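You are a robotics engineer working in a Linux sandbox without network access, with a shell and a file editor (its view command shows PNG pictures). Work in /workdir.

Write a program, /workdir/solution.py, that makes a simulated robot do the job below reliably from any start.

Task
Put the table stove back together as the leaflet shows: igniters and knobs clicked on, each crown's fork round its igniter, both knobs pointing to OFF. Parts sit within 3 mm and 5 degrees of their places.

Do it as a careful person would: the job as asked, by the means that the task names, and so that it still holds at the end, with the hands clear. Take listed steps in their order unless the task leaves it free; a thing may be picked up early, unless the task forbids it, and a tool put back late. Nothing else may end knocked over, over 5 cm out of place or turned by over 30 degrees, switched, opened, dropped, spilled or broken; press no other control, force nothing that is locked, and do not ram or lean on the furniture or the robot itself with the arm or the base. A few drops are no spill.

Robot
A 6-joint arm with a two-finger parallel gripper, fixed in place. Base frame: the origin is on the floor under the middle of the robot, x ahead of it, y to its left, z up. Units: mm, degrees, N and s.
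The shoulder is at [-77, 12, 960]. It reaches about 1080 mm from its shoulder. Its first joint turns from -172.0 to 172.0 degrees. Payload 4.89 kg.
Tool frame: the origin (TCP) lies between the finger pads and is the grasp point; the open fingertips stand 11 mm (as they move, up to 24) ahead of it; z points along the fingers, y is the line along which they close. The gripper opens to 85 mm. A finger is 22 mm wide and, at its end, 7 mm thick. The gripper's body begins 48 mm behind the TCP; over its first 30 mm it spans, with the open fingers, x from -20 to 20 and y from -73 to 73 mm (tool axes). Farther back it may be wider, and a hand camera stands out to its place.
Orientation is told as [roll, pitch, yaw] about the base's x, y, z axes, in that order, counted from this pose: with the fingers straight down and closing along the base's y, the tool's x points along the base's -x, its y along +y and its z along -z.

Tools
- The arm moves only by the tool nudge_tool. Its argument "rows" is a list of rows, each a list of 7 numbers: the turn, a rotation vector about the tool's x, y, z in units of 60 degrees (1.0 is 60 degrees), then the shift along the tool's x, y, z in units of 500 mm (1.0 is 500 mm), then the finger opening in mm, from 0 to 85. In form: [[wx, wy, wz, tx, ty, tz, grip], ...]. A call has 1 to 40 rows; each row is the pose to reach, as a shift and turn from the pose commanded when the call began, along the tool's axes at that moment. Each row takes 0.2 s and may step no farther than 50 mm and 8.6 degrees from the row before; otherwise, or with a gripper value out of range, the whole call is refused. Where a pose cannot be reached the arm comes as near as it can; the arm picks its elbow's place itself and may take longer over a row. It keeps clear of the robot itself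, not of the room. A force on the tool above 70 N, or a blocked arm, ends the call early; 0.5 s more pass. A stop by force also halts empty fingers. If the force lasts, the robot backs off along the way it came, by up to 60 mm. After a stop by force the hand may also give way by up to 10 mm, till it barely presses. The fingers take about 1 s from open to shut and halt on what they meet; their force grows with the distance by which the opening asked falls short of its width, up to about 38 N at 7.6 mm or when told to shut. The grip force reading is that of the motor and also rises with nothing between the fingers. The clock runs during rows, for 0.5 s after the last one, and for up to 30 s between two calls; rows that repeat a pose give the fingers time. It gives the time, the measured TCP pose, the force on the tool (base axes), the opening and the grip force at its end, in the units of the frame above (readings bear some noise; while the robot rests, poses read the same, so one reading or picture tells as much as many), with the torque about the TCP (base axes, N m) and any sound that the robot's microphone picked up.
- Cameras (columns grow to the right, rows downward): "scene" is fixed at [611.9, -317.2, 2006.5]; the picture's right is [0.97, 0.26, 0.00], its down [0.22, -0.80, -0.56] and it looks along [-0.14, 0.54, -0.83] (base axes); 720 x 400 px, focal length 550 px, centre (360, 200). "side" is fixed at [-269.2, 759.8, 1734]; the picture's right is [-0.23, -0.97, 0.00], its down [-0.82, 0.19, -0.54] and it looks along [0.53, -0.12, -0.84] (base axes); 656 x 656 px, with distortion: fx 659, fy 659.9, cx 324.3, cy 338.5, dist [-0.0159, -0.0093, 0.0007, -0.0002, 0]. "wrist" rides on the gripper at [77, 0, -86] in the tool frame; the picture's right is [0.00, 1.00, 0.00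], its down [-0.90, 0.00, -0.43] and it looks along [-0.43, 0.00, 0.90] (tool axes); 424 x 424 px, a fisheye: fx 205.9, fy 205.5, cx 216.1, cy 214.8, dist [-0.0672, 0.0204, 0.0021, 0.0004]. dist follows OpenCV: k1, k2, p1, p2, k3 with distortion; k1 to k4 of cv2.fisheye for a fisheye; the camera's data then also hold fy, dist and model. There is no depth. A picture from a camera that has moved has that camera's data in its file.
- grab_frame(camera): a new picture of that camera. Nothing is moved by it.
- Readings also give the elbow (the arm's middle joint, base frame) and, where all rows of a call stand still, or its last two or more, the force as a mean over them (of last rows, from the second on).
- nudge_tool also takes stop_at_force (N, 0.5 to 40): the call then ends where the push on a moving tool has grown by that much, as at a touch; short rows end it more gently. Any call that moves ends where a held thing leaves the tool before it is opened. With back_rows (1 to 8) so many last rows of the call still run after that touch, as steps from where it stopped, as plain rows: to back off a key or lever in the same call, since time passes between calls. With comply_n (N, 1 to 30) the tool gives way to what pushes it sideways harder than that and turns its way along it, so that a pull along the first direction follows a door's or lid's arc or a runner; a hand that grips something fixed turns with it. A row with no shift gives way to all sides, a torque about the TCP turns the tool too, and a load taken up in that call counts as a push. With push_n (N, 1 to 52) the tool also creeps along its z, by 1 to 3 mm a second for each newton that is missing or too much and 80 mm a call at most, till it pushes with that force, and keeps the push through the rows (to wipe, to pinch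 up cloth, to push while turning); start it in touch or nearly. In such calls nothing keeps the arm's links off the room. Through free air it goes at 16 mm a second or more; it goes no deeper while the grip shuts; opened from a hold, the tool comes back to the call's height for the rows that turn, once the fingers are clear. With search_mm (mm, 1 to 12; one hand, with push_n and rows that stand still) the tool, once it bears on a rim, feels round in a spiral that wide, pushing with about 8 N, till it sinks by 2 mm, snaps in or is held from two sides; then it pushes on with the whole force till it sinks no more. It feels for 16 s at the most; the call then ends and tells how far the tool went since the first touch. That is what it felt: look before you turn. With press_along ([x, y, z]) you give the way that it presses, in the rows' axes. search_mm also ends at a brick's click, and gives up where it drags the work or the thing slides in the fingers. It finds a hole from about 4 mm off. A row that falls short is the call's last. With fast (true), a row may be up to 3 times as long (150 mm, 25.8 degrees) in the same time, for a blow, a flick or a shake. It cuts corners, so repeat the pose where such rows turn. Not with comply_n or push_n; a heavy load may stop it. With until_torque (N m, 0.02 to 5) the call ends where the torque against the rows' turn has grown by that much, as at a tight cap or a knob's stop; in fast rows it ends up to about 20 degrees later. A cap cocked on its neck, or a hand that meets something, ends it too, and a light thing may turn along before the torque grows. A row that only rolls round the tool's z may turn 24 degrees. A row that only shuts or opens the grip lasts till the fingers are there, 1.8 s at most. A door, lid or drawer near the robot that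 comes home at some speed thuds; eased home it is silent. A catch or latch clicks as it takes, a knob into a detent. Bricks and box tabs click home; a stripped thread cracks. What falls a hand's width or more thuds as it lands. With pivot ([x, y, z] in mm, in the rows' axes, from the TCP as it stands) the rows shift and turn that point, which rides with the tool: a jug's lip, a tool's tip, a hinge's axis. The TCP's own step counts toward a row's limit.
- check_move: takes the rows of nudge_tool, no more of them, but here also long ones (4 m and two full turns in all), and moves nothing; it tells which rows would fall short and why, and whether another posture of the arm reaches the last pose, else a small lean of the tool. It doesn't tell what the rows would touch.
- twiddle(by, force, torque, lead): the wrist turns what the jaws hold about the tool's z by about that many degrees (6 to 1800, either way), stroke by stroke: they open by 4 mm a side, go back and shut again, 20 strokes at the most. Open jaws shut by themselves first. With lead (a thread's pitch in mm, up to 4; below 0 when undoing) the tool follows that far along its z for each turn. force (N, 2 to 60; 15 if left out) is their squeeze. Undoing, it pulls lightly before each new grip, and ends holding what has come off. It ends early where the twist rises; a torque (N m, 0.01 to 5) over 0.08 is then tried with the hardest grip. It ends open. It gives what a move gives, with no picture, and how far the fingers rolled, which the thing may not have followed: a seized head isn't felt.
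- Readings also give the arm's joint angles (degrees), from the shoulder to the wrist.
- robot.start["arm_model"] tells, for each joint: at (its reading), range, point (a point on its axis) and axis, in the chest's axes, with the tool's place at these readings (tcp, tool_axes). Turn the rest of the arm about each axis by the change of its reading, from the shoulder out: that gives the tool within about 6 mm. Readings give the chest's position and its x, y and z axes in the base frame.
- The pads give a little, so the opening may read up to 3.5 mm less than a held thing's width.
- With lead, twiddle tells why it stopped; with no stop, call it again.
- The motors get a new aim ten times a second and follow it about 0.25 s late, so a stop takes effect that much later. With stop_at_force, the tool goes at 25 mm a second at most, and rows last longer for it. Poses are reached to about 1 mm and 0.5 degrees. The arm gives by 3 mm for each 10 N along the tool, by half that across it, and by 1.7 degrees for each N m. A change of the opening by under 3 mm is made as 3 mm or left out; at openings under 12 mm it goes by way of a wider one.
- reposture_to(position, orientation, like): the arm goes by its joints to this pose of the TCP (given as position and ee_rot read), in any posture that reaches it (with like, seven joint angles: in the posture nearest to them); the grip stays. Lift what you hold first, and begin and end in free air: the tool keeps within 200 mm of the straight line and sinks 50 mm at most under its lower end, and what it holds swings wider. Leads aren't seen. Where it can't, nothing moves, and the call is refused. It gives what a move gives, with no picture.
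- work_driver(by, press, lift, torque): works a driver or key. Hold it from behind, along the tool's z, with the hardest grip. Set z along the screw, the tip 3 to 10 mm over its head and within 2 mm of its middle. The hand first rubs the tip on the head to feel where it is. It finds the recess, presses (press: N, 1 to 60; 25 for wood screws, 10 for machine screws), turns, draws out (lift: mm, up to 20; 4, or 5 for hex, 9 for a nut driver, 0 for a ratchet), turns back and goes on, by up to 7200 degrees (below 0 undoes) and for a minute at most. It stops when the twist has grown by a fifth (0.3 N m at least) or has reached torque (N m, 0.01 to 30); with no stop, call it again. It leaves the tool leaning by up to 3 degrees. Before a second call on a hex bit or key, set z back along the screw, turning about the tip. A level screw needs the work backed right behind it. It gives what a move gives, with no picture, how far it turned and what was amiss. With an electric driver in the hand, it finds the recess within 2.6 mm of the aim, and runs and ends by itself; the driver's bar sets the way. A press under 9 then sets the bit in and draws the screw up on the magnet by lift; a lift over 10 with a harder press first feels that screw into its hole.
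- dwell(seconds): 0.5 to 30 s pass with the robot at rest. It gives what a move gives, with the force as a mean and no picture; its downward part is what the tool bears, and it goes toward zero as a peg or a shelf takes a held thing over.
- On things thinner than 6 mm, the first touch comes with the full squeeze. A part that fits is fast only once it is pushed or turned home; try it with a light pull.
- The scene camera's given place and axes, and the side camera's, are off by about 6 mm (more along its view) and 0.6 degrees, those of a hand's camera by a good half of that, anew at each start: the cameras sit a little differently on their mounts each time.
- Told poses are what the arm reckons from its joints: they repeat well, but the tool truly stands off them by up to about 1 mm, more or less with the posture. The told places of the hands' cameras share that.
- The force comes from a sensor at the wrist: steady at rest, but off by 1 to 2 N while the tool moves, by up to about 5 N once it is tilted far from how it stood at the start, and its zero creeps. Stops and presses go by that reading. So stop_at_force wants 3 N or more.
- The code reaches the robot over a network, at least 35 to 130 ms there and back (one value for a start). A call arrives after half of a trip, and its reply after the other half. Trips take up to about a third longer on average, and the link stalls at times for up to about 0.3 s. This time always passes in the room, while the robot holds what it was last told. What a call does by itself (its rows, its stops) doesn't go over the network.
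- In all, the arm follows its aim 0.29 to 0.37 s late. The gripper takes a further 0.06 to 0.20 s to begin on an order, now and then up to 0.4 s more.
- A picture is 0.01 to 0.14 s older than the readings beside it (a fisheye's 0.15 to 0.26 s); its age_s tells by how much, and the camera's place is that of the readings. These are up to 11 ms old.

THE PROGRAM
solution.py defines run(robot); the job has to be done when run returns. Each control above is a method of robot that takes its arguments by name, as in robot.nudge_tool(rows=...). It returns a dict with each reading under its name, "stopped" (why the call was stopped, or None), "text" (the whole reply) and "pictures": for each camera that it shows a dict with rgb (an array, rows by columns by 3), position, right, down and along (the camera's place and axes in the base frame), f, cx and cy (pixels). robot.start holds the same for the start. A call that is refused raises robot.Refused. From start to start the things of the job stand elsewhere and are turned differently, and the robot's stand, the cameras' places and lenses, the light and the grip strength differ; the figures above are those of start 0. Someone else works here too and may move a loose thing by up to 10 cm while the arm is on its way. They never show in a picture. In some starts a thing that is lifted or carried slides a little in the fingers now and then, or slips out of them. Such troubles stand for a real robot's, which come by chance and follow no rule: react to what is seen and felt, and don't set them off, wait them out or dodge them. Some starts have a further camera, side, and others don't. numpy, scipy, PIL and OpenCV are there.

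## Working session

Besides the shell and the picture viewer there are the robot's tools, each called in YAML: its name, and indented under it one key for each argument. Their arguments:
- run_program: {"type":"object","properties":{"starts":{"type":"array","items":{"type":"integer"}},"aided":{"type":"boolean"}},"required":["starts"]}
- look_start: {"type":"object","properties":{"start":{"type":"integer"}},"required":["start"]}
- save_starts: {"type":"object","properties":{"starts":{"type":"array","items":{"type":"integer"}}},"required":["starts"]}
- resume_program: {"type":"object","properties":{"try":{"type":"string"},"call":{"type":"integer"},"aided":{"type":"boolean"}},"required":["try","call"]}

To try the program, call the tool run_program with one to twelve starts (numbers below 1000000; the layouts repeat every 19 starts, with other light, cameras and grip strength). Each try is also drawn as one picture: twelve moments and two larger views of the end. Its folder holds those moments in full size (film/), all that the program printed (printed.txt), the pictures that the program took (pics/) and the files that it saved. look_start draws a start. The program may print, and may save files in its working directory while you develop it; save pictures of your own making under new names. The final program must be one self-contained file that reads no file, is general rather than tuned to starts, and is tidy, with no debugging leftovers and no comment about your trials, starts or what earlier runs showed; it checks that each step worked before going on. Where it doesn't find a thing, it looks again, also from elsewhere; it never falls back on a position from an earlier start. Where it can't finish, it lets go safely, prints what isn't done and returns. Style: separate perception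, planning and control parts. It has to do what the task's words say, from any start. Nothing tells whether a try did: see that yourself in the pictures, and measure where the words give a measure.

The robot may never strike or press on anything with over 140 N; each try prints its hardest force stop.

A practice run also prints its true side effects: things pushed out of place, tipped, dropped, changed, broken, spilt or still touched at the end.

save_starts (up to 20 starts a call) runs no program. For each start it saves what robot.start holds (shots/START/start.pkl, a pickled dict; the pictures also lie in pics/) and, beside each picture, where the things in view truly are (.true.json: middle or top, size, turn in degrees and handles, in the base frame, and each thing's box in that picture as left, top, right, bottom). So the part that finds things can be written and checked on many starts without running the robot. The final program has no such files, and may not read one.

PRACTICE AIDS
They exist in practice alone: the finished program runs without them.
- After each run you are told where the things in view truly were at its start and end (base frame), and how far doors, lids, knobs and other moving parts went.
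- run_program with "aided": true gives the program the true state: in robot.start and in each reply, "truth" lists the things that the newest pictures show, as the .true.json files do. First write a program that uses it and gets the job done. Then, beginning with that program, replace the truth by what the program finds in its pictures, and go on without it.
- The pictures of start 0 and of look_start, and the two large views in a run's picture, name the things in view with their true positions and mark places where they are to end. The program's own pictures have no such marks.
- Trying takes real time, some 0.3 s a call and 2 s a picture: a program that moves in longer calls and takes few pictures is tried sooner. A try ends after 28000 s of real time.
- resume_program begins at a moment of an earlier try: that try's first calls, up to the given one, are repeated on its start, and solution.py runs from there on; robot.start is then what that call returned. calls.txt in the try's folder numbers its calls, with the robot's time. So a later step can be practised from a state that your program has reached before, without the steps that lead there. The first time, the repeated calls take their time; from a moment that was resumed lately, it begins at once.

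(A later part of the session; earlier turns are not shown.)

run_program:
  starts: [71,72,73,74,75,80,83,88]
  aided: true

```text
start 71: the program ran to its end; ended at 1072 s after 492 calls; force stops 0; side effects: none; picture: runs/019_start71/film.png
truly, at the start (base frame, mm): table stove middle [458.0, 472.0, 778.0], turned -45.0 degrees; drip ring middle [115.0, 709.0, 754.0], turned -45.0 degrees; mixer tube middle [225.0, 621.0, 761.0], turned -45.0 degrees; large burner crown middle [276.0, 672.0, 758.0], turned -45.0 degrees; large burner cap middle [345.0, 750.0, 756.0], turned -172.0 degrees; pan support middle [238.0, 832.0, 777.0], turned -45.0 degrees; drip ring middle [687.0, 83.0, 754.0], turned -130.0 degrees; mixer tube middle [636.0, 211.0, 761.0], turned -87.0 degrees; small burner crown middle [655.0, 288.0, 758.0], turned -45.0 degrees; small burner cap middle [716.0, 380.0, 756.0], turned -140.0 degrees; pan support middle [915.0, 235.0, 775.0], turned -24.0 degrees; igniter middle [281.0, 609.0, 753.0], turned -54.0 degrees; stove knob middle [163.0, 593.0, 761.0], turned 135.0 degrees; igniter middle [746.0, 323.0, 753.0], turned 55.0 degrees; stove knob middle [548.0, 150.0, 759.0], turned 173.0 degrees; blue drying board middle [723.0, 228.0, 748.0], turned -45.0 degrees
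truly, at the end (base frame, mm): table stove middle [458.0, 472.0, 778.0], turned -45.0 degrees; drip ring middle [554.0, 426.0, 806.0], turned -90.0 degrees; mixer tube middle [553.0, 426.0, 818.0], turned -83.0 degrees; large burner crown middle [408.0, 564.0, 827.0], turned -45.0 degrees; large burner cap middle [412.0, 567.0, 840.0], turned 144.0 degrees; pan support middle [554.0, 427.0, 829.0], turned -45.0 degrees; drip ring middle [412.0, 568.0, 806.0], turned -82.0 degrees; mixer tube middle [413.0, 568.0, 818.0], turned -57.0 degrees; small burner crown middle [547.0, 420.0, 827.0], turned -45.0 degrees; small burner cap middle [554.0, 426.0, 840.0], turned -111.0 degrees; pan support middle [413.0, 568.0, 829.0], turned 45.0 degrees; igniter middle [528.0, 401.0, 819.0], turned -125.0 degrees; stove knob middle [325.0, 481.0, 814.0], turned -45.0 degrees; igniter middle [387.0, 542.0, 819.0], turned -124.0 degrees; stove knob middle [467.0, 339.0, 814.0], turned -45.0 degrees; blue drying board middle [723.0, 228.0, 748.0], turned -45.0 degrees
The stove is assembled.

start 72: the program ran to its end; ended at 1431 s after 505 calls; force stops 0; side effects: none; picture: runs/019_start72/film.png
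truly, at the start (base frame, mm): table stove middle [558.0, 160.0, 778.0], turned -90.0 degrees; drip ring middle [483.0, 570.0, 754.0], turned -90.0 degrees; mixer tube middle [489.0, 403.0, 761.0], turned 101.0 degrees; large burner crown middle [570.0, 430.0, 758.0], turned -90.0 degrees; large burner cap middle [740.0, 369.0, 752.0], turned -76.0 degrees; pan support middle [713.0, 557.0, 777.0], turned 175.0 degrees; drip ring middle [483.0, -250.0, 754.0], turned -90.0 degrees; mixer tube middle [498.0, -110.0, 761.0], turned -90.0 degrees; small burner crown middle [567.0, -110.0, 758.0], turned -90.0 degrees; small burner cap middle [693.0, -114.0, 756.0], turned 125.0 degrees; pan support middle [711.0, -267.0, 777.0], turned 101.0 degrees; igniter middle [648.0, 411.0, 753.0], turned 27.0 degrees; stove knob middle [397.0, 440.0, 760.0], turned -45.0 degrees; igniter middle [639.0, -105.0, 762.0], turned -90.0 degrees; stove knob middle [388.0, -67.0, 758.0], turned 35.0 degrees; blue drying board middle [573.0, -200.0, 748.0], turned -90.0 degrees
truly, at the end (base frame, mm): table stove middle [558.0, 160.0, 778.0], turned -90.0 degrees; drip ring middle [592.0, 60.0, 806.0], turned -152.0 degrees; mixer tube middle [593.0, 259.0, 818.0], turned 52.0 degrees; large burner crown middle [587.0, 259.0, 827.0], turned -90.0 degrees; large burner cap middle [593.0, 260.0, 840.0], turned -137.0 degrees; pan support middle [593.0, 60.0, 829.0], turned -180.0 degrees; drip ring middle [594.0, 259.0, 806.0], turned -31.0 degrees; mixer tube middle [593.0, 60.0, 818.0], turned -84.0 degrees; small burner crown middle [584.0, 60.0, 827.0], turned -90.0 degrees; small burner cap middle [592.0, 60.0, 840.0], turned 138.0 degrees; pan support middle [594.0, 260.0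, 829.0], turned 90.0 degrees; igniter middle [557.0, 60.0, 819.0], turned 173.0 degrees; stove knob middle [397.0, 440.0, 760.0], turned -45.0 degrees; igniter middle [557.0, 260.0, 819.0], turned -76.0 degrees; stove knob middle [388.0, -67.0, 758.0], turned 35.0 degrees; blue drying board middle [573.0, -200.0, 748.0], turned -90.0 degrees
small burner's cap: the small cap is no longer where it was seen
large burner's knob: the fingers have met something beside the knob
large burner's knob: the hand has met something on its way
large burner's knob: the hand has met something on its way
large burner's knob: the hand has met something on its way
large burner's knob: the hand has met something on its way
large burner's knob: the hand has met something on its way
large burner's knob: the hand has met something on its way
large burner's knob: the hand has met something on its way
large burner's knob: the hand has met something on its way
large burner's knob: the hand has met something on its way
large burner's knob: the hand has met something on its way
large burner's knob: the hand has met something on its way
large burner's knob: the hand has met something on its way
large burner's knob: the hand has met something on its way
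large burner's knob: the hand has met something on its way
large burner's knob: the hand has met something on its way
Stopped, as the large burner's knob could not be fitted. Not fitted: large burner's knob, small burner's knob.

start 73: the program ran to its end; ended at 1138 s after 510 calls; force stops 0; side effects: none; picture: runs/019_start73/film.png
truly, at the start (base frame, mm): table stove middle [387.0, 614.0, 778.0], turned -45.0 degrees; drip ring middle [44.0, 851.0, 754.0], turned -45.0 degrees; mixer tube middle [154.0, 762.0, 761.0], turned -45.0 degrees; large burner crown middle [205.0, 813.0, 758.0], turned -45.0 degrees; large burner cap middle [324.0, 908.0, 756.0], turned -66.0 degrees; pan support middle [167.0, 973.0, 777.0], turned -45.0 degrees; drip ring middle [587.0, 255.0, 754.0], turned -139.0 degrees; mixer tube middle [536.0, 381.0, 761.0], turned -45.0 degrees; small burner crown middle [618.0, 416.0, 758.0], turned 127.0 degrees; small burner cap middle [682.0, 527.0, 756.0], turned -45.0 degrees; pan support middle [844.0, 418.0, 774.0], turned -73.0 degrees; igniter middle [225.0, 888.0, 753.0], turned -32.0 degrees; stove knob middle [94.0, 704.0, 761.0], turned 32.0 degrees; igniter middle [711.0, 470.0, 753.0], turned 19.0 degrees; stove knob middle [562.0, 455.0, 761.0], turned -39.0 degrees
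truly, at the end (base frame, mm): table stove middle [387.0, 614.0, 778.0], turned -45.0 degrees; drip ring middle [482.0, 568.0, 806.0], turned -75.0 degrees; mixer tube middle [483.0, 568.0, 818.0], turned -112.0 degrees; large burner crown middle [338.0, 705.0, 827.0], turned -47.0 degrees; large burner cap middle [342.0, 710.0, 840.0], turned -66.0 degrees; pan support middle [342.0, 710.0, 829.0], turned -45.0 degrees; drip ring middle [342.0, 709.0, 806.0], turned -90.0 degrees; mixer tube middle [341.0, 709.0, 818.0], turned 8.0 degrees; small burner crown middle [476.0, 562.0, 827.0], turned -44.0 degrees; small burner cap middle [483.0, 568.0, 840.0], turned -30.0 degrees; pan support middle [483.0, 568.0, 829.0], turned -45.0 degrees; igniter middle [457.0, 542.0, 819.0], turned -162.0 degrees; stove knob middle [254.0, 622.0, 814.0], turned -45.0 degrees; igniter middle [316.0, 684.0, 819.0], turned -110.0 degrees; stove knob middle [396.0, 481.0, 814.0], turned -45.0 degrees; blue drying board middle [653.0, 370.0, 748.0], turned -45.0 degrees
large burner's igniter: the igniter is no longer where it was seen
The stove is assembled.

start 74: the program ran to its end; ended at 1290 s after 549 calls; force stops 0; side effects: none; picture: runs/019_start74/film.png
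truly, at the start (base frame, mm): table stove middle [423.0, 508.0, 778.0], turned -45.0 degrees; drip ring middle [80.0, 745.0, 754.0], turned -45.0 degrees; mixer tube middle [157.0, 683.0, 761.0], turned 10.0 degrees; large burner crown middle [240.0, 707.0, 758.0], turned -45.0 degrees; large burner cap middle [336.0, 803.0, 756.0], turned -45.0 degrees; pan support middle [236.0, 901.0, 777.0], turned 146.0 degrees; drip ring middle [660.0, 165.0, 754.0], turned -45.0 degrees; mixer tube middle [571.0, 274.0, 761.0], turned -45.0 degrees; small burner crown middle [620.0, 323.0, 758.0], turned -45.0 degrees; small burner cap middle [680.0, 414.0, 756.0], turned -83.0 degrees; pan support middle [827.0, 330.0, 777.0], turned 65.0 degrees; igniter middle [309.0, 741.0, 753.0], turned 61.0 degrees; stove knob middle [141.0, 615.0, 761.0], turned -80.0 degrees; igniter middle [686.0, 299.0, 753.0], turned -173.0 degrees; stove knob middle [552.0, 222.0, 761.0], turned -171.0 degrees; blue drying board middle [688.0, 264.0, 748.0], turned -45.0 degrees
truly, at the end (base frame, mm): table stove middle [423.0, 508.0, 778.0], turned -45.0 degrees; drip ring middle [519.0, 462.0, 806.0], turned -105.0 degrees; mixer tube middle [518.0, 462.0, 818.0], turned -53.0 degrees; large burner crown middle [373.0, 599.0, 827.0], turned -45.0 degrees; large burner cap middle [377.0, 604.0, 840.0], turned -44.0 degrees; pan support middle [519.0, 462.0, 829.0], turned 135.0 degrees; drip ring middle [377.0, 603.0, 806.0], turned 0.0 degrees; mixer tube middle [377.0, 603.0, 818.0], turned 1.0 degrees; small burner crown middle [512.0, 455.0, 827.0], turned -45.0 degrees; small burner cap middle [518.0, 462.0, 840.0], turned -53.0 degrees; pan support middle [377.0, 603.0, 829.0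], turned 135.0 degrees; igniter middle [493.0, 436.0, 819.0], turned -147.0 degrees; stove knob middle [431.0, 375.0, 814.0], turned -45.0 degrees; igniter middle [351.0, 578.0, 819.0], turned -129.0 degrees; stove knob middle [290.0, 516.0, 814.0], turned -45.0 degrees; blue drying board middle [688.0, 264.0, 748.0], turned -45.0 degrees
The stove is assembled.

start 75: the program ran to its end; ended at 1247 s after 532 calls; force stops 0; side effects: none; picture: runs/019_start75/film.png
truly, at the start (base frame, mm): table stove middle [493.0, 579.0, 778.0], turned -45.0 degrees; drip ring middle [162.0, 805.0, 754.0], turned 127.0 degrees; mixer tube middle [260.0, 727.0, 761.0], turned -45.0 degrees; large burner crown middle [311.0, 778.0, 758.0], turned -45.0 degrees; large burner cap middle [406.0, 873.0, 756.0], turned -45.0 degrees; pan support middle [273.0, 938.0, 777.0], turned -45.0 degrees; drip ring middle [730.0, 236.0, 754.0], turned -45.0 degrees; mixer tube middle [624.0, 342.0, 761.0], turned 91.0 degrees; small burner crown middle [691.0, 394.0, 758.0], turned -45.0 degrees; small burner cap middle [766.0, 552.0, 752.0], turned 160.0 degrees; pan support middle [922.0, 372.0, 776.0], turned -176.0 degrees; igniter middle [343.0, 847.0, 753.0], turned 73.0 degrees; stove knob middle [223.0, 687.0, 761.0], turned -23.0 degrees; igniter middle [787.0, 420.0, 753.0], turned 0.0 degrees; stove knob middle [604.0, 269.0, 761.0], turned -152.0 degrees
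truly, at the end (base frame, mm): table stove middle [493.0, 579.0, 778.0], turned -45.0 degrees; drip ring middle [588.0, 533.0, 806.0], turned 85.0 degrees; mixer tube middle [447.0, 674.0, 818.0], turned -45.0 degrees; large burner crown middle [443.0, 670.0, 827.0], turned -45.0 degrees; large burner cap middle [448.0, 674.0, 840.0], turned -60.0 degrees; pan support middle [590.0, 533.0, 829.0], turned -45.0 degrees; drip ring middle [447.0, 674.0, 806.0], turned 0.0 degrees; mixer tube middle [589.0, 533.0, 818.0], turned 121.0 degrees; small burner crown middle [583.0, 527.0, 827.0], turned -45.0 degrees; small burner cap middle [589.0, 533.0, 840.0], turned -5.0 degrees; pan support middle [448.0, 674.0, 829.0], turned -135.0 degrees; igniter middle [563.0, 507.0, 819.0], turned -123.0 degrees; stove knob middle [360.0, 587.0, 814.0], turned -45.0 degrees; igniter middle [422.0, 648.0, 819.0], turned -100.0 degrees; stove knob middle [502.0, 446.0, 814.0], turned -45.0 degrees; blue drying board middle [759.0, 335.0, 748.0], turned -45.0 degrees
small burner's cap: the small cap has slipped out of the fingers
The stove is assembled.

start 80: the program ran to its end; ended at 1360 s after 571 calls; force stops 0; side effects: none; picture: runs/019_start80/film.png
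truly, at the start (base frame, mm): table stove middle [529.0, 543.0, 778.0], turned -45.0 degrees; drip ring middle [186.0, 780.0, 754.0], turned -45.0 degrees; mixer tube middle [258.0, 842.0, 761.0], turned 75.0 degrees; large burner crown middle [359.0, 736.0, 758.0], turned -140.0 degrees; large burner cap middle [414.0, 811.0, 756.0], turned -139.0 degrees; pan support middle [370.0, 962.0, 777.0], turned 134.0 degrees; drip ring middle [766.0, 200.0, 754.0], turned -45.0 degrees; mixer tube middle [564.0, 286.0, 753.0], turned -40.0 degrees; small burner crown middle [701.0, 312.0, 758.0], turned 111.0 degrees; small burner cap middle [809.0, 441.0, 756.0], turned -139.0 degrees; pan support middle [956.0, 321.0, 776.0], turned 116.0 degrees; igniter middle [501.0, 815.0, 750.0], turned -11.0 degrees; stove knob middle [239.0, 602.0, 759.0], turned -116.0 degrees; igniter middle [840.0, 480.0, 753.0], turned -25.0 degrees; stove knob middle [631.0, 232.0, 761.0], turned 74.0 degrees; blue drying board middle [794.0, 299.0, 748.0], turned -45.0 degrees
truly, at the end (base frame, mm): table stove middle [529.0, 543.0, 778.0], turned -45.0 degrees; drip ring middle [624.0, 498.0, 806.0], turned -75.0 degrees; mixer tube middle [624.0, 497.0, 818.0], turned 46.0 degrees; large burner crown middle [488.0, 635.0, 827.0], turned 55.0 degrees; large burner cap middle [483.0, 639.0, 840.0], turned 176.0 degrees; pan support middle [624.0, 497.0, 829.0], turned 136.0 degrees; drip ring middle [483.0, 638.0, 806.0], turned 0.0 degrees; mixer tube middle [483.0, 638.0, 818.0], turned -11.0 degrees; small burner crown middle [617.0, 491.0, 827.0], turned -45.0 degrees; small burner cap middle [624.0, 497.0, 840.0], turned -124.0 degrees; pan support middle [483.0, 638.0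, 829.0], turned 135.0 degrees; igniter middle [599.0, 471.0, 819.0], turned -106.0 degrees; stove knob middle [396.0, 551.0, 814.0], turned -45.0 degrees; igniter middle [457.0, 613.0, 819.0], turned -158.0 degrees; stove knob middle [537.0, 410.0, 814.0], turned -45.0 degrees; blue drying board middle [794.0, 299.0, 748.0], turned -45.0 degrees
small burner's crown: the small crown is no longer where it was seen
The stove is assembled.

start 83: the program ran to its end; ended at 1080 s after 504 calls; force stops 0; side effects: none; picture: runs/019_start83/film.png
truly, at the start (base frame, mm): table stove middle [387.0, 472.0, 778.0], turned -45.0 degrees; drip ring middle [45.0, 709.0, 754.0], turned -45.0 degrees; mixer tube middle [154.0, 621.0, 761.0], turned -45.0 degrees; large burner crown middle [205.0, 672.0, 758.0], turned -45.0 degrees; large burner cap middle [315.0, 762.0, 756.0], turned 65.0 degrees; pan support middle [192.0, 863.0, 777.0], turned 42.0 degrees; drip ring middle [615.0, 86.0, 754.0], turned -162.0 degrees; mixer tube middle [496.0, 244.0, 761.0], turned 112.0 degrees; small burner crown middle [585.0, 288.0, 758.0], turned -45.0 degrees; small burner cap middle [656.0, 442.0, 752.0], turned 110.0 degrees; pan support middle [827.0, 322.0, 775.0], turned -139.0 degrees; igniter middle [260.0, 660.0, 753.0], turned 45.0 degrees; stove knob middle [109.0, 542.0, 761.0], turned 99.0 degrees; igniter middle [685.0, 383.0, 753.0], turned 5.0 degrees; stove knob middle [476.0, 168.0, 761.0], turned -148.0 degrees; blue drying board middle [653.0, 228.0, 748.0], turned -45.0 degrees
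truly, at the end (base frame, mm): table stove middle [387.0, 472.0, 778.0], turned -45.0 degrees; drip ring middle [482.0, 426.0, 806.0], turned -90.0 degrees; mixer tube middle [342.0, 568.0, 818.0], turned -36.0 degrees; large burner crown middle [337.0, 564.0, 827.0], turned -45.0 degrees; large burner cap middle [342.0, 567.0, 840.0], turned 65.0 degrees; pan support middle [342.0, 568.0, 829.0], turned 45.0 degrees; drip ring middle [341.0, 567.0, 806.0], turned -99.0 degrees; mixer tube middle [483.0, 426.0, 818.0], turned 173.0 degrees; small burner crown middle [476.0, 420.0, 827.0], turned -45.0 degrees; small burner cap middle [483.0, 426.0, 840.0], turned 142.0 degrees; pan support middle [483.0, 426.0, 829.0], turned -135.0 degrees; igniter middle [457.0, 401.0, 819.0], turned -128.0 degrees; stove knob middle [255.0, 481.0, 814.0], turned -45.0 degrees; igniter middle [316.0, 542.0, 819.0], turned -161.0 degrees; stove knob middle [396.0, 339.0, 814.0], turned -45.0 degrees; blue drying board middle [653.0, 228.0, 748.0], turned -45.0 degrees
The stove is assembled.

start 88: the program ran to its end; ended at 9306 s after 2994 calls; force stops 0; side effects: none; picture: runs/019_start88/film.png
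truly, at the start (base frame, mm): table stove middle [423.0, 578.0, 778.0], turned -45.0 degrees; drip ring middle [80.0, 815.0, 754.0], turned -45.0 degrees; mixer tube middle [189.0, 727.0, 761.0], turned -45.0 degrees; large burner crown middle [268.0, 797.0, 758.0], turned -53.0 degrees; large burner cap middle [336.0, 873.0, 756.0], turned -45.0 degrees; pan support middle [249.0, 990.0, 777.0], turned 35.0 degrees; drip ring middle [633.0, 209.0, 754.0], turned 45.0 degrees; mixer tube middle [571.0, 345.0, 761.0], turned -45.0 degrees; small burner crown middle [620.0, 394.0, 758.0], turned -45.0 degrees; small burner cap middle [730.0, 473.0, 756.0], turned -21.0 degrees; pan support middle [805.0, 358.0, 777.0], turned 31.0 degrees; igniter middle [419.0, 853.0, 745.0], turned 125.0 degrees; stove knob middle [170.0, 672.0, 761.0], turned 35.0 degrees; igniter middle [654.0, 458.0, 753.0], turned -26.0 degrees; stove knob middle [530.0, 297.0, 761.0], turned -10.0 degrees
truly, at the end (base frame, mm): table stove middle [423.0, 578.0, 778.0], turned -45.0 degrees; drip ring middle [80.0, 815.0, 754.0], turned -45.0 degrees; mixer tube middle [189.0, 727.0, 761.0], turned -45.0 degrees; large burner crown middle [268.0, 797.0, 758.0], turned -53.0 degrees; large burner cap middle [336.0, 873.0, 756.0], turned -45.0 degrees; pan support middle [249.0, 990.0, 777.0], turned 35.0 degrees; drip ring middle [633.0, 209.0, 754.0], turned 45.0 degrees; mixer tube middle [571.0, 345.0, 761.0], turned -45.0 degrees; small burner crown middle [620.0, 394.0, 758.0], turned -45.0 degrees; small burner cap middle [730.0, 473.0, 756.0], turned -21.0 degrees; pan support middle [805.0, 358.0, 777.0], turned 31.0 degrees; igniter middle [444.0, 773.0, 745.0], turned 109.0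 degrees; stove knob middle [170.0, 672.0, 761.0], turned 35.0 degrees; igniter middle [351.0, 648.0, 820.0], turned 108.0 degrees; stove knob middle [530.0, 297.0, 761.0], turned -10.0 degrees; grey drying board middle [179.0, 844.0, 748.0], turned -45.0 degrees
large burner's igniter: the igniter has slipped out of the fingers
small burner's igniter: the igniter is no longer where it was seen
small burner's igniter: the igniter is no longer where it was seen
small burner's igniter: the fingers have not closed on the igniter
small burner's igniter: the igniter is no longer where it was seen
small burner's igniter: the fingers have not closed on the igniter
small burner's igniter: the fingers have not closed on the igniter
small burner's igniter: the igniter is no longer where it was seen
small burner's igniter: the hand has met something on its way
small burner's igniter: the hand has met something on its way
small burner's igniter: the hand has met something on its way
small burner's igniter: the hand has met something on its way
small burner's igniter: the hand has met something on its way
small burner's igniter: the hand has met something on its way
small burner's igniter: the hand has met something on its way
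small burner's igniter: the hand has met something on its way
small burner's igniter: the hand has met something on its way
Stopped, as the small burner's igniter could not be fitted. Not fitted: small burner's igniter, large burner's drip ring, small burner's drip ring, large burner's mixer tube, small burner's mixer tube, large burner's crown, small burner's crown, large burner's cap, small burner's cap, large burner's pan support, small burner's pan support, large burner's knob, small burner's knob.
```

```bash
cd /workdir/runs && awk "/===== large burner's knob/,0" 019_start72/log.txt | cut -c1-220 | head -24; echo; awk "/===== large burner's crown/,/===== small burner's crown/" 019_start80/log.txt | cut -c1-220; echo;  awk "/===== small burner's cap/,/===== large burner's pan/" 019_start75/log.txt | cut -c1-220
```

```text
[388 t894] ===== large burner's knob
[393 t903] examine [97, 98] hint 0.70 knob at [ 227.  -169.6  -41.7] tilt 15 score 0.76 ERR [ 0.2 -0.1  0. ] truetilt 15 dyaw -1.6 14s
[393 t903] plan seats=True cost 2.8 graspcost 0.0 open 28 lean 15 posture [138.3 -12.7] took 0.1
[395 t919]    call {'stop_at_force': 8} [ 231.8 -182.5   19.8] F [-0.2, -1.2, 0.2] w 28.5 out of reach, approached as far as the arm can: row 10 (row 10: the arm would meet the robot's body; short by 5.0 mm and 0.0 degre
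[397 t922]    call {} [ 231.8 -182.5   19.8] F [-0.1, -1.4, 0.3] w 28.5 out of reach, approached as far as the arm can: row 1 (row 1: the arm would meet the robot's body; short by 5.0 mm and 2.0 degrees)
[398 t923]    call {'stop_at_force': 4} [ 231.5 -182.7   18.8] F [0.0, -1.4, 0.2] w 28.5 out of reach, approached as far as the arm can: row 2 (row 2: the arm would meet the robot's body; short by 5.0 mm and 0.0 degrees)
[399 t926] PRINT large burner's knob: the fingers have met something beside the knob
[404 t934] examine [100, 101] hint 0.76 knob at [ 226.9 -169.6  -41.9] tilt 15 score 0.66 ERR [ 0.2 -0.  -0.2] truetilt 15 dyaw -0.9 18s
[404 t934] plan seats=True cost 5.3 graspcost 0.3 open 28 lean 20 posture [113.4 163.8] took 0.1
[405 t934]    call {} [ 230.9 -181.6   60.4] F [0.0, -0.7, 0.0] w 27.5 out of reach, approached as far as the arm can: row 13 (row 13: the arm would meet the robot's body; short by 1.0 mm and 4.0 degrees)
[406 t957] PRINT large burner's knob: the hand has met something on its way
[410 t967] examine [102, 103] hint 0.76 knob at [ 226.8 -169.7  -41.8] tilt 15 score 0.64 ERR [ 0.1  0.1 -0.1] truetilt 15 dyaw -0.8 16s
[410 t967] plan seats=True cost 5.3 graspcost 0.3 open 28 lean 20 posture [111.4 164.2] took 0.1
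[412 t988]    call {} [ 230.4 -182.5   60.9] F [-0.3, -1.3, -0.4] w 28.5 out of reach, approached as far as the arm can: row 7 (row 7: the arm would meet the robot's body; short by 0.0 mm and 3.0 degrees)
[413 t991] PRINT large burner's knob: the hand has met something on its way
[417 t1000] examine [104, 105] hint 0.76 knob at [ 226.7 -169.9  -41.7] tilt 15 score 0.60 ERR [-0.   0.2  0. ] truetilt 15 dyaw -2.5 19s
[417 t1000] plan seats=True cost 5.3 graspcost 0.3 open 28 lean 20 posture [110.2 162.4] took 0.1
[419 t1024]    call {} [ 230.8 -183.1   61.6] F [0.1, -1.5, -0.2] w 28.5 out of reach, approached as far as the arm can: row 6 (row 6: the arm would meet the robot's body; short by 0.0 mm and 5.0 degrees)
[420 t1027] PRINT large burner's knob: the hand has met something on its way
[424 t1036] examine [106, 107] hint 0.76 knob at [ 226.6 -169.9  -41.7] tilt 15 score 0.66 ERR [-0.1  0.3  0. ] truetilt 15 dyaw -1.5 20s
[424 t1036] plan seats=True cost 5.3 graspcost 0.3 open 28 lean 20 posture [109.5 163.6] took 0.1
[426 t1062]    call {} [ 230.7 -182.    61.4] F [-0.3, -1.5, 0.1] w 28.0 out of reach, approached as far as the arm can: row 6 (row 6: the arm would meet the robot's body; short by 0.0 mm and 6.0 degrees)
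[427 t1065] PRINT large burner's knob: the hand has met something on its way
[431 t1073] examine [108, 109] hint 0.76 knob at [ 226.8 -170.   -41.7] tilt 15 score 0.64 ERR [-0.2  0.1  0. ] truetilt 15 dyaw -1.6 16s

[328 t756] ===== large burner's crown
[335 t768] examine [90, 91] hint 0.67 large crown at [-248.4   21.4  -41.9] tilt 0 score 0.52 ERR [ 9.6 -1.6 -0.1] truetilt 0 dyaw -97.6 23s
[335 t768] plan seats=True cost 2.6 graspcost 0.3 open 74 lean 8 posture [680.3  97.3] took 1.5
[343 t810] picked 57.3
[348 t820] hold 93 moved [-0. -0. -0.] [ 0. -0.  0.] large crown at [-100.8   28.9   47.8] tilt 0 score 1.00 ERR [-8.9 -0.8 -0.4] truetilt 0 dyaw -100.1
[350 t822]    call {'stop_at_force': 4} [-100.    35.1   44. ] F [-0.5, -1.2, 1.2] w 57.3 stopped in row 12: F
[350 t825] inserted True [0.7 0.4 0.1]
[356 t834] SEATED large crown at [-99.5  29.3  26.9] tilt 0 score 0.46 ERR [-8.9 -0.7 -0.1] truetilt 0 dyaw -100.5
[356 t834] ===== small burner's crown

[338 t754] ===== small burner's cap
[346 t766] examine [82, 83] hint 0.88 small cap at [212.  174.4 -48.6] tilt 28 score 0.86 ERR [ 0.1  0.2 -1.1] truetilt 27 2s
[346 t766] plan seats=True cost 5.1 graspcost 0.0 open 62 lean 28 posture [778.1 132.4] took 1.7
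[356 t796] picked 45.2
[359 t803]    call {'stop_at_force': 8} [100.6  34.7 126.5] F [-0.3, -0.6, 0.5] w 9.5 stopped in row 12: the held thing left the tool; the commanded pose is now the measured one
[359 t806] PRINT small burner's cap: the small cap has slipped out of the fingers
[363 t814] examine [85, 86] hint 0.90 small cap at [20.  30.4 10.5] tilt 20 score 0.57 ERR [ 0.5 -1.1 -4. ] truetilt 159 43s
[367 t850] examine [87, 88] hint 0.57 small cap at [18.1 30.8 15. ] tilt 161 score 0.73 ERR [-0.6  0.5  0.5] truetilt 159 4s
[367 t850] plan seats=False cost 12.9 graspcost 0.0 open 58 lean 35 posture [643.2 -71.8] took 28.1
[374 t893] picked 45.2
[378 t902]    call {'stop_at_force': 3} [ -8.7 -87.5  32. ] F [0.8, -2.1, 1.8] w 45.2 stopped in row 8: F
[380 t907] put down small cap at [  0.1 -82.1  22.5] tilt 78 score 1.00 ERR [-93.1 -66.7   8. ] truetilt 159 axisdot 64.1
[385 t916] examine [90, 91] hint 1.00 small cap at [-23.5 -94.4   6.7] tilt 0 score 0.81 ERR [-0.5 -0.7 -1.8] truetilt 0 2s
[389 t924] examine [92, 93] hint 0.81 small cap at [-23.8 -94.6   6.6] tilt 0 score 0.90 ERR [-0.8 -0.6 -2. ] truetilt 0 2s
[389 t924] plan seats=True cost 0.4 graspcost 0.0 open 62 lean 0 posture [530.5   0.6] took 1.4
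[396 t939] picked 45.6
[400 t944] hold 95 moved [-0.  0. -0.] [-0.  0. -0.] small cap at [99.6 34.4 51.7] tilt 0 score 1.00 ERR [-0.3  0.5 -1.8] truetilt 0
[402 t945]    call {'stop_at_force': 4} [100.2  35.6  60.2] F [-0.6, 0.2, 1.4] w 45.6 stopped in row 8: F
[402 t948] inserted True [ 0.2  0.  -0.7]
[408 t958] SEATED small cap at [100.4  35.   38.5] tilt 0 score 0.60 ERR [-0.5 -0.4 -2.1] truetilt 0
[408 t958] ===== large burner's pan support
```

```bash
cd /workdir/runs && grep -v "NONE\|score 0\.[12]" 019_start88/log.txt | cut -c1-175 | head -95
```

```text
[18 t30] stove [422.7 578.5 800.2   0.    0.  -45. ] mount [ 2.5  0.  -6.4 -0.  -0.2  0.1]
[28 t44] survey 0 28 mats True leaflet True
[28 t44] ===== large burner's igniter
[32 t69] examine [12, 13] hint 0.78 igniter at [244.5  77.3 -46.6] tilt 90 score 0.86 ERR [-3.8  2.2  0.5] truetilt 90 axisdot -4.4 2s
[32 t69] plan seats=False cost 2.6 graspcost 0.2 open 23 lean 12 posture [666.  -49.8] took 0.2
[39 t82]    call {} [248.5  78.7  -3.5] F [-0.7, 0.0, -0.7] w 0.0 stopped in row 3: the held thing left the tool; the commanded pose is now the measured one
[39 t83] PRINT large burner's igniter: the igniter has slipped out of the fingers
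[44 t91] examine [15, 16] hint 0.90 igniter at [236.7  86.4 -46.7] tilt 90 score 0.84 ERR [-3.9  2.1  0.5] truetilt 90 axisdot -4.5 2s
[44 t91] plan seats=False cost 2.1 graspcost 0.0 open 23 lean 0 posture [647.7 -56.9] took 0.1
[51 t107] picked 10.9
[55 t113]    call {'stop_at_force': 3} [ -0.5 -82.6  25. ] F [-0.2, 0.7, 0.2] w 10.9 stopped in row 8: F
[57 t118] put down igniter at [ -2.4 -83.1   5. ] tilt 90 score 1.00 ERR [-292.8   51.5   52.1] truetilt 90 axisdot -278.4
[61 t125] examine [18, 19] hint 1.00 igniter at [ -1.2 -82.9   5.5] tilt 90 score 0.64 ERR [-2.9  1.8  0.6] truetilt 90 axisdot -3.3 1s
[69 t140] darkness 0.15
[69 t140] darkness 0.62
[69 t140] ends igniter at [  3.3 -82.8   5.5] tilt 90 score 0.64 ERR [ 0.4 -1.3  0.6] truetilt 90 axisdot -1.2
[69 t140] plan seats=False cost 6.6 graspcost 0.0 open 23 lean 55 posture [489.9 -56.2] took 2.1
[77 t155] picked 10.9
[82 t165]    call {'stop_at_force': 3} [  -0.1 -100.4   34.6] F [1.2, 0.7, 0.3] w 10.9 stopped in row 6: F
[84 t170] put down igniter at [  0.  -81.5  17.1] tilt 0 score 1.00 ERR [-1.   1.8 12.3] truetilt 90
[89 t179] examine [23, 24] hint 1.00 igniter at [ -0.8 -82.2  14.8] tilt 0 score 0.62 ERR [-0.1 -0.   0.9] truetilt 0 1s
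[89 t179] darkness 0.12
[89 t179] darkness 0.36
[89 t179] ends igniter at [ -0.8 -82.2  14.8] tilt 0 score 0.62 ERR [-0.1 -0.   0.9] truetilt 0
[89 t179] plan seats=True cost 0.6 graspcost 0.3 open 27 lean 8 posture [466.7  -1.9] took 2.1
[95 t193] picked 10.9
[99 t198] hold 26 moved [ 0. -0.  0.] [ 0. -0. -0.] igniter at [-100.5   -1.9   34. ] tilt 0 score 1.00 ERR [-0.7  0.2  0.2] truetilt 0
[101 t199]    call {'stop_at_force': 4} [-99.3  -1.6  52.3] F [0.0, 0.5, -0.1] w 10.9 stopped in row 6: F
[102 t201]    call {'stop_at_force': 24} [-99.3  -1.6  44.2] F [0.0, 0.0, 3.4] w 10.9 heard: snap | stopped in row 15: F
[102 t204] inserted True [ 0.4  0.4 -0.4]
[108 t215] SEATED igniter at [-99.8  -1.3  19.6] tilt 0 score 0.69 ERR [-0.1  0.4 -0.2] truetilt 0
[108 t215] ===== small burner's igniter
[113 t224] examine [29, 30] hint 0.57 igniter at [-194.7  196.3  -54.5] tilt 90 score 0.59 ERR [4.6 2.1 0.7] truetilt 90 axisdot -5.1 1s
[113 t224] plan seats=False cost 2.6 graspcost 0.2 open 23 lean 12 posture [779.1 -31.1] took 0.1
[119 t240] PRINT small burner's igniter: the igniter is no longer where it was seen
[126 t253] examine [32, 33] hint 0.59 igniter at [-117.2  155.3  -54.5] tilt 90 score 0.34 ERR [ 5.4 -1.7  0.7] truetilt 90 axisdot -4.4 7s
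[166 t368] survey 0 60 mats True leaflet True
[180 t438] examine [54, 55] hint 0.27 igniter at [111.6  44.6  31.2] tilt 0 score 0.33 ERR [ 181.8 -116.8   11.4] truetilt 0 10s
[200 t504] examine [62, 63] hint 0.20 igniter at [-109.1 -131.4  -54.5] tilt 90 score 0.34 ERR [-98.7 -85.1 -74.4] truetilt 0 axisdot -10.7 6s
[205 t519] examine [64, 65] hint 0.33 igniter at [114.1  43.2  31.3] tilt 0 score 0.30 ERR [ 182.5 -119.5   11.5] truetilt 0 9s
[209 t536] examine [66, 67] hint 0.32 igniter at [-95.4  -1.4  44.8] tilt 0 score 0.30 ERR [ 2.9 -2.8 24.9] truetilt 0 10s
[217 t567] examine [70, 71] hint 0.31 igniter at [-89.7  -3.2  44.8] tilt 0 score 0.39 ERR [ 5.7 -8.2 25. ] truetilt 0 9s
[274 t708] survey 1 68 mats True leaflet True
[278 t745] examine [98, 99] hint 0.38 igniter at [-89.9  -4.7  44.8] tilt 0 score 0.37 ERR [ 4.5 -9.1 24.9] truetilt 0 9s
[293 t783] examine [102, 103] hint 0.35 igniter at [-185.9 -121.8    2.6] tilt 107 score 0.34 ERR [-146.1  -23.9  -17.2] truetilt 0 axisdot 80.0 8s
[307 t816] examine [106, 107] hint 0.28 igniter at [-93.4 -13.3  33.1] tilt 96 score 0.63 ERR [ -4.  -12.7  13.3] truetilt 0 axisdot 14.6 6s
[316 t843] darkness -0.14
[316 t843] darkness 0.28
[316 t843] ends igniter at [-91.4 -17.4  33.6] tilt 84 score 0.63 ERR [ -5.6 -16.9  13.8] truetilt 0 axisdot -19.1
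[316 t843] plan seats=False cost 6.0 graspcost 0.0 open 23 lean 45 posture [ 417.3 -164.4] took 7.0
[320 t857] PRINT small burner's igniter: the igniter is no longer where it was seen
[326 t870] examine [111, 112] hint 0.63 igniter at [-88.6  -6.6  44.8] tilt 0 score 0.30 ERR [  4.1 -11.3  25. ] truetilt 0 10s
[351 t967] examine [122, 123] hint 0.19 igniter at [-91.5  -3.8  44.8] tilt 0 score 0.33 ERR [ 4.  -7.3 24.9] truetilt 0 9s
[355 t983] examine [124, 125] hint 0.29 igniter at [101.6  20.4  31.3] tilt 0 score 0.33 ERR [ 157.6 -126.8   11.4] truetilt 0 9s
[359 t999] examine [126, 127] hint 0.29 igniter at [-92.1  -2.5  44.8] tilt 0 score 0.30 ERR [ 4.5 -6.  24.9] truetilt 0 9s
[363 t1015] examine [128, 129] hint 0.30 igniter at [-92.1  -3.1  44.8] tilt 0 score 0.30 ERR [ 4.1 -6.3 25. ] truetilt 0 9s
[379 t1080] examine [136, 137] hint 0.26 igniter at [-92.9  -1.6  44.8] tilt 0 score 0.31 ERR [ 4.6 -4.7 24.9] truetilt 0 9s
[395 t1142] examine [144, 145] hint 0.28 igniter at [ 67.5 -86.6  14.8] tilt 0 score 0.45 ERR [  57.8 -178.4   -5.1] truetilt 0 4s
[395 t1142] darkness 0.24
[395 t1142] darkness 0.05
[395 t1142] ends igniter at [ 67.5 -86.6  14.8] tilt 0 score 0.45 ERR [  57.8 -178.4   -5.1] truetilt 0
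[395 t1142] plan seats=False cost 0.0 graspcost 0.0 open 27 lean 0 posture [484.6   0.8] took 107.7
[403 t1186] PRINT small burner's igniter: the fingers have not closed on the igniter
[408 t1195] examine [147, 148] hint 0.45 igniter at [ 67.8 -86.7  14.8] tilt 0 score 0.36 ERR [  57.9 -178.6   -5.1] truetilt 0 9s
[418 t1216] survey 0 64 mats True leaflet True
[446 t1321] examine [162, 163] hint 0.32 igniter at [-110.8 -130.1  -52.9] tilt 105 score 0.31 ERR [-99.  -82.9 -72.7] truetilt 0 axisdot -24.9 8s
[454 t1340] examine [164, 165] hint 0.31 igniter at [-93.4 -13.3  33.5] tilt 97 score 0.55 ERR [ -4.1 -12.7  13.7] truetilt 0 axisdot 14.8 6s
[454 t1340] plan seats=False cost 21.6 graspcost 7.2 open 18 lean 18 posture [650.8   6.5] took 4.8
[458 t1360] PRINT small burner's igniter: the igniter is no longer where it was seen
[463 t1370] examine [167, 168] hint 0.55 igniter at [-88.3  -6.7  44.8] tilt 0 score 0.30 ERR [  4.2 -11.6  25. ] truetilt 0 9s
[473 t1412] examine [172, 173] hint 0.29 igniter at [111.7  44.7  31.3] tilt 0 score 0.31 ERR [ 181.9 -116.7   11.4] truetilt 0 9s
[495 t1489] examine [182, 183] hint 0.25 igniter at [-88.2  -3.8  44.8] tilt 0 score 0.32 ERR [ 6.3 -9.6 25. ] truetilt 0 9s
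[507 t1528] examine [188, 189] hint 0.27 igniter at [-89.8  -4.5  44.8] tilt 0 score 0.30 ERR [ 4.7 -9.  24.9] truetilt 0 9s
[521 t1566] survey 0 62 mats True leaflet True
[530 t1619] examine [199, 200] hint 0.27 igniter at [-89.7  -4.8  44.8] tilt 0 score 0.32 ERR [ 4.5 -9.2 25. ] truetilt 0 9s
[549 t1684] examine [207, 208] hint 0.19 igniter at [-109.5 -130.2  -54.1] tilt 92 score 0.33 ERR [-98.1 -83.9 -74. ] truetilt 0 axisdot -9.4 6s
[554 t1697] examine [209, 210] hint 0.32 igniter at [-89.6  -3.5  44.8] tilt 0 score 0.33 ERR [ 5.5 -8.4 25. ] truetilt 0 8s
[578 t1777] examine [217, 218] hint 0.29 igniter at [102.4  19.3  31.3] tilt 0 score 0.36 ERR [ 157.4 -128.2   11.4] truetilt 0 9s
[634 t1913] survey 1 62 mats True leaflet True
[638 t1950] examine [245, 246] hint 0.41 igniter at [-90.2  -5.   44.8] tilt 0 score 0.37 ERR [ 4.  -9.1 25. ] truetilt 0 9s
[643 t1970] examine [247, 248] hint 0.41 igniter at [-440.2  -17.2  -46.5] tilt 90 score 0.31 ERR [-251.9  230.   -66.3] truetilt 0 axisdot -307.7 8s
[678 t2082] examine [261, 262] hint 0.32 igniter at [-88.   -6.7  44.8] tilt 0 score 0.32 ERR [  4.4 -11.8  25. ] truetilt 0 8s
[685 t2101] examine [263, 264] hint 0.31 igniter at [113.9  -0.5   5.5] tilt 90 score 0.31 ERR [ 151.5 -150.3  -14.3] truetilt 0 axisdot 205.9 6s
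[694 t2131] examine [267, 268] hint 0.30 igniter at [-90.3  -6.2  44.8] tilt 0 score 0.34 ERR [ 3.1 -9.8 25. ] truetilt 0 8s
[702 t2159] examine [271, 272] hint 0.27 igniter at [-90.4  -4.8  44.8] tilt 0 score 0.35 ERR [ 4.1 -8.8 25. ] truetilt 0 8s
[714 t2203] examine [277, 278] hint 0.28 igniter at [112.4  43.9  31.2] tilt 0 score 0.33 ERR [ 181.8 -117.9   11.4] truetilt 0 8s
[722 t2232] examine [281, 282] hint 0.27 igniter at [-91.5  -2.5  44.8] tilt 0 score 0.31 ERR [ 4.9 -6.4 24.9] truetilt 0 8s
[726 t2247] examine [283, 284] hint 0.31 igniter at [-88.8  -4.7  44.8] tilt 0 score 0.32 ERR [ 5.3 -9.8 25. ] truetilt 0 8s
[726 t2247] darkness -0.01
[726 t2247] darkness 0.11
[726 t2247] ends igniter at [-90.2  -5.   44.8] tilt 0 score 0.37 ERR [ 4.  -9.1 25. ] truetilt 0
[726 t2247] plan seats=False cost 0.1 graspcost 0.0 open 27 lean 0 posture [609.7 -24.4] took 87.6
[734 t2288] PRINT small burner's igniter: the fingers have not closed on the igniter
[749 t2318] survey 0 58 mats True leaflet True
[753 t2356] examine [293, 294] hint 0.35 igniter at [104.7  48.1  19.9] tilt 59 score 0.31 ERR [ 179.4 -109.4    0.1] truetilt 0 axisdot -167.4 9s
```

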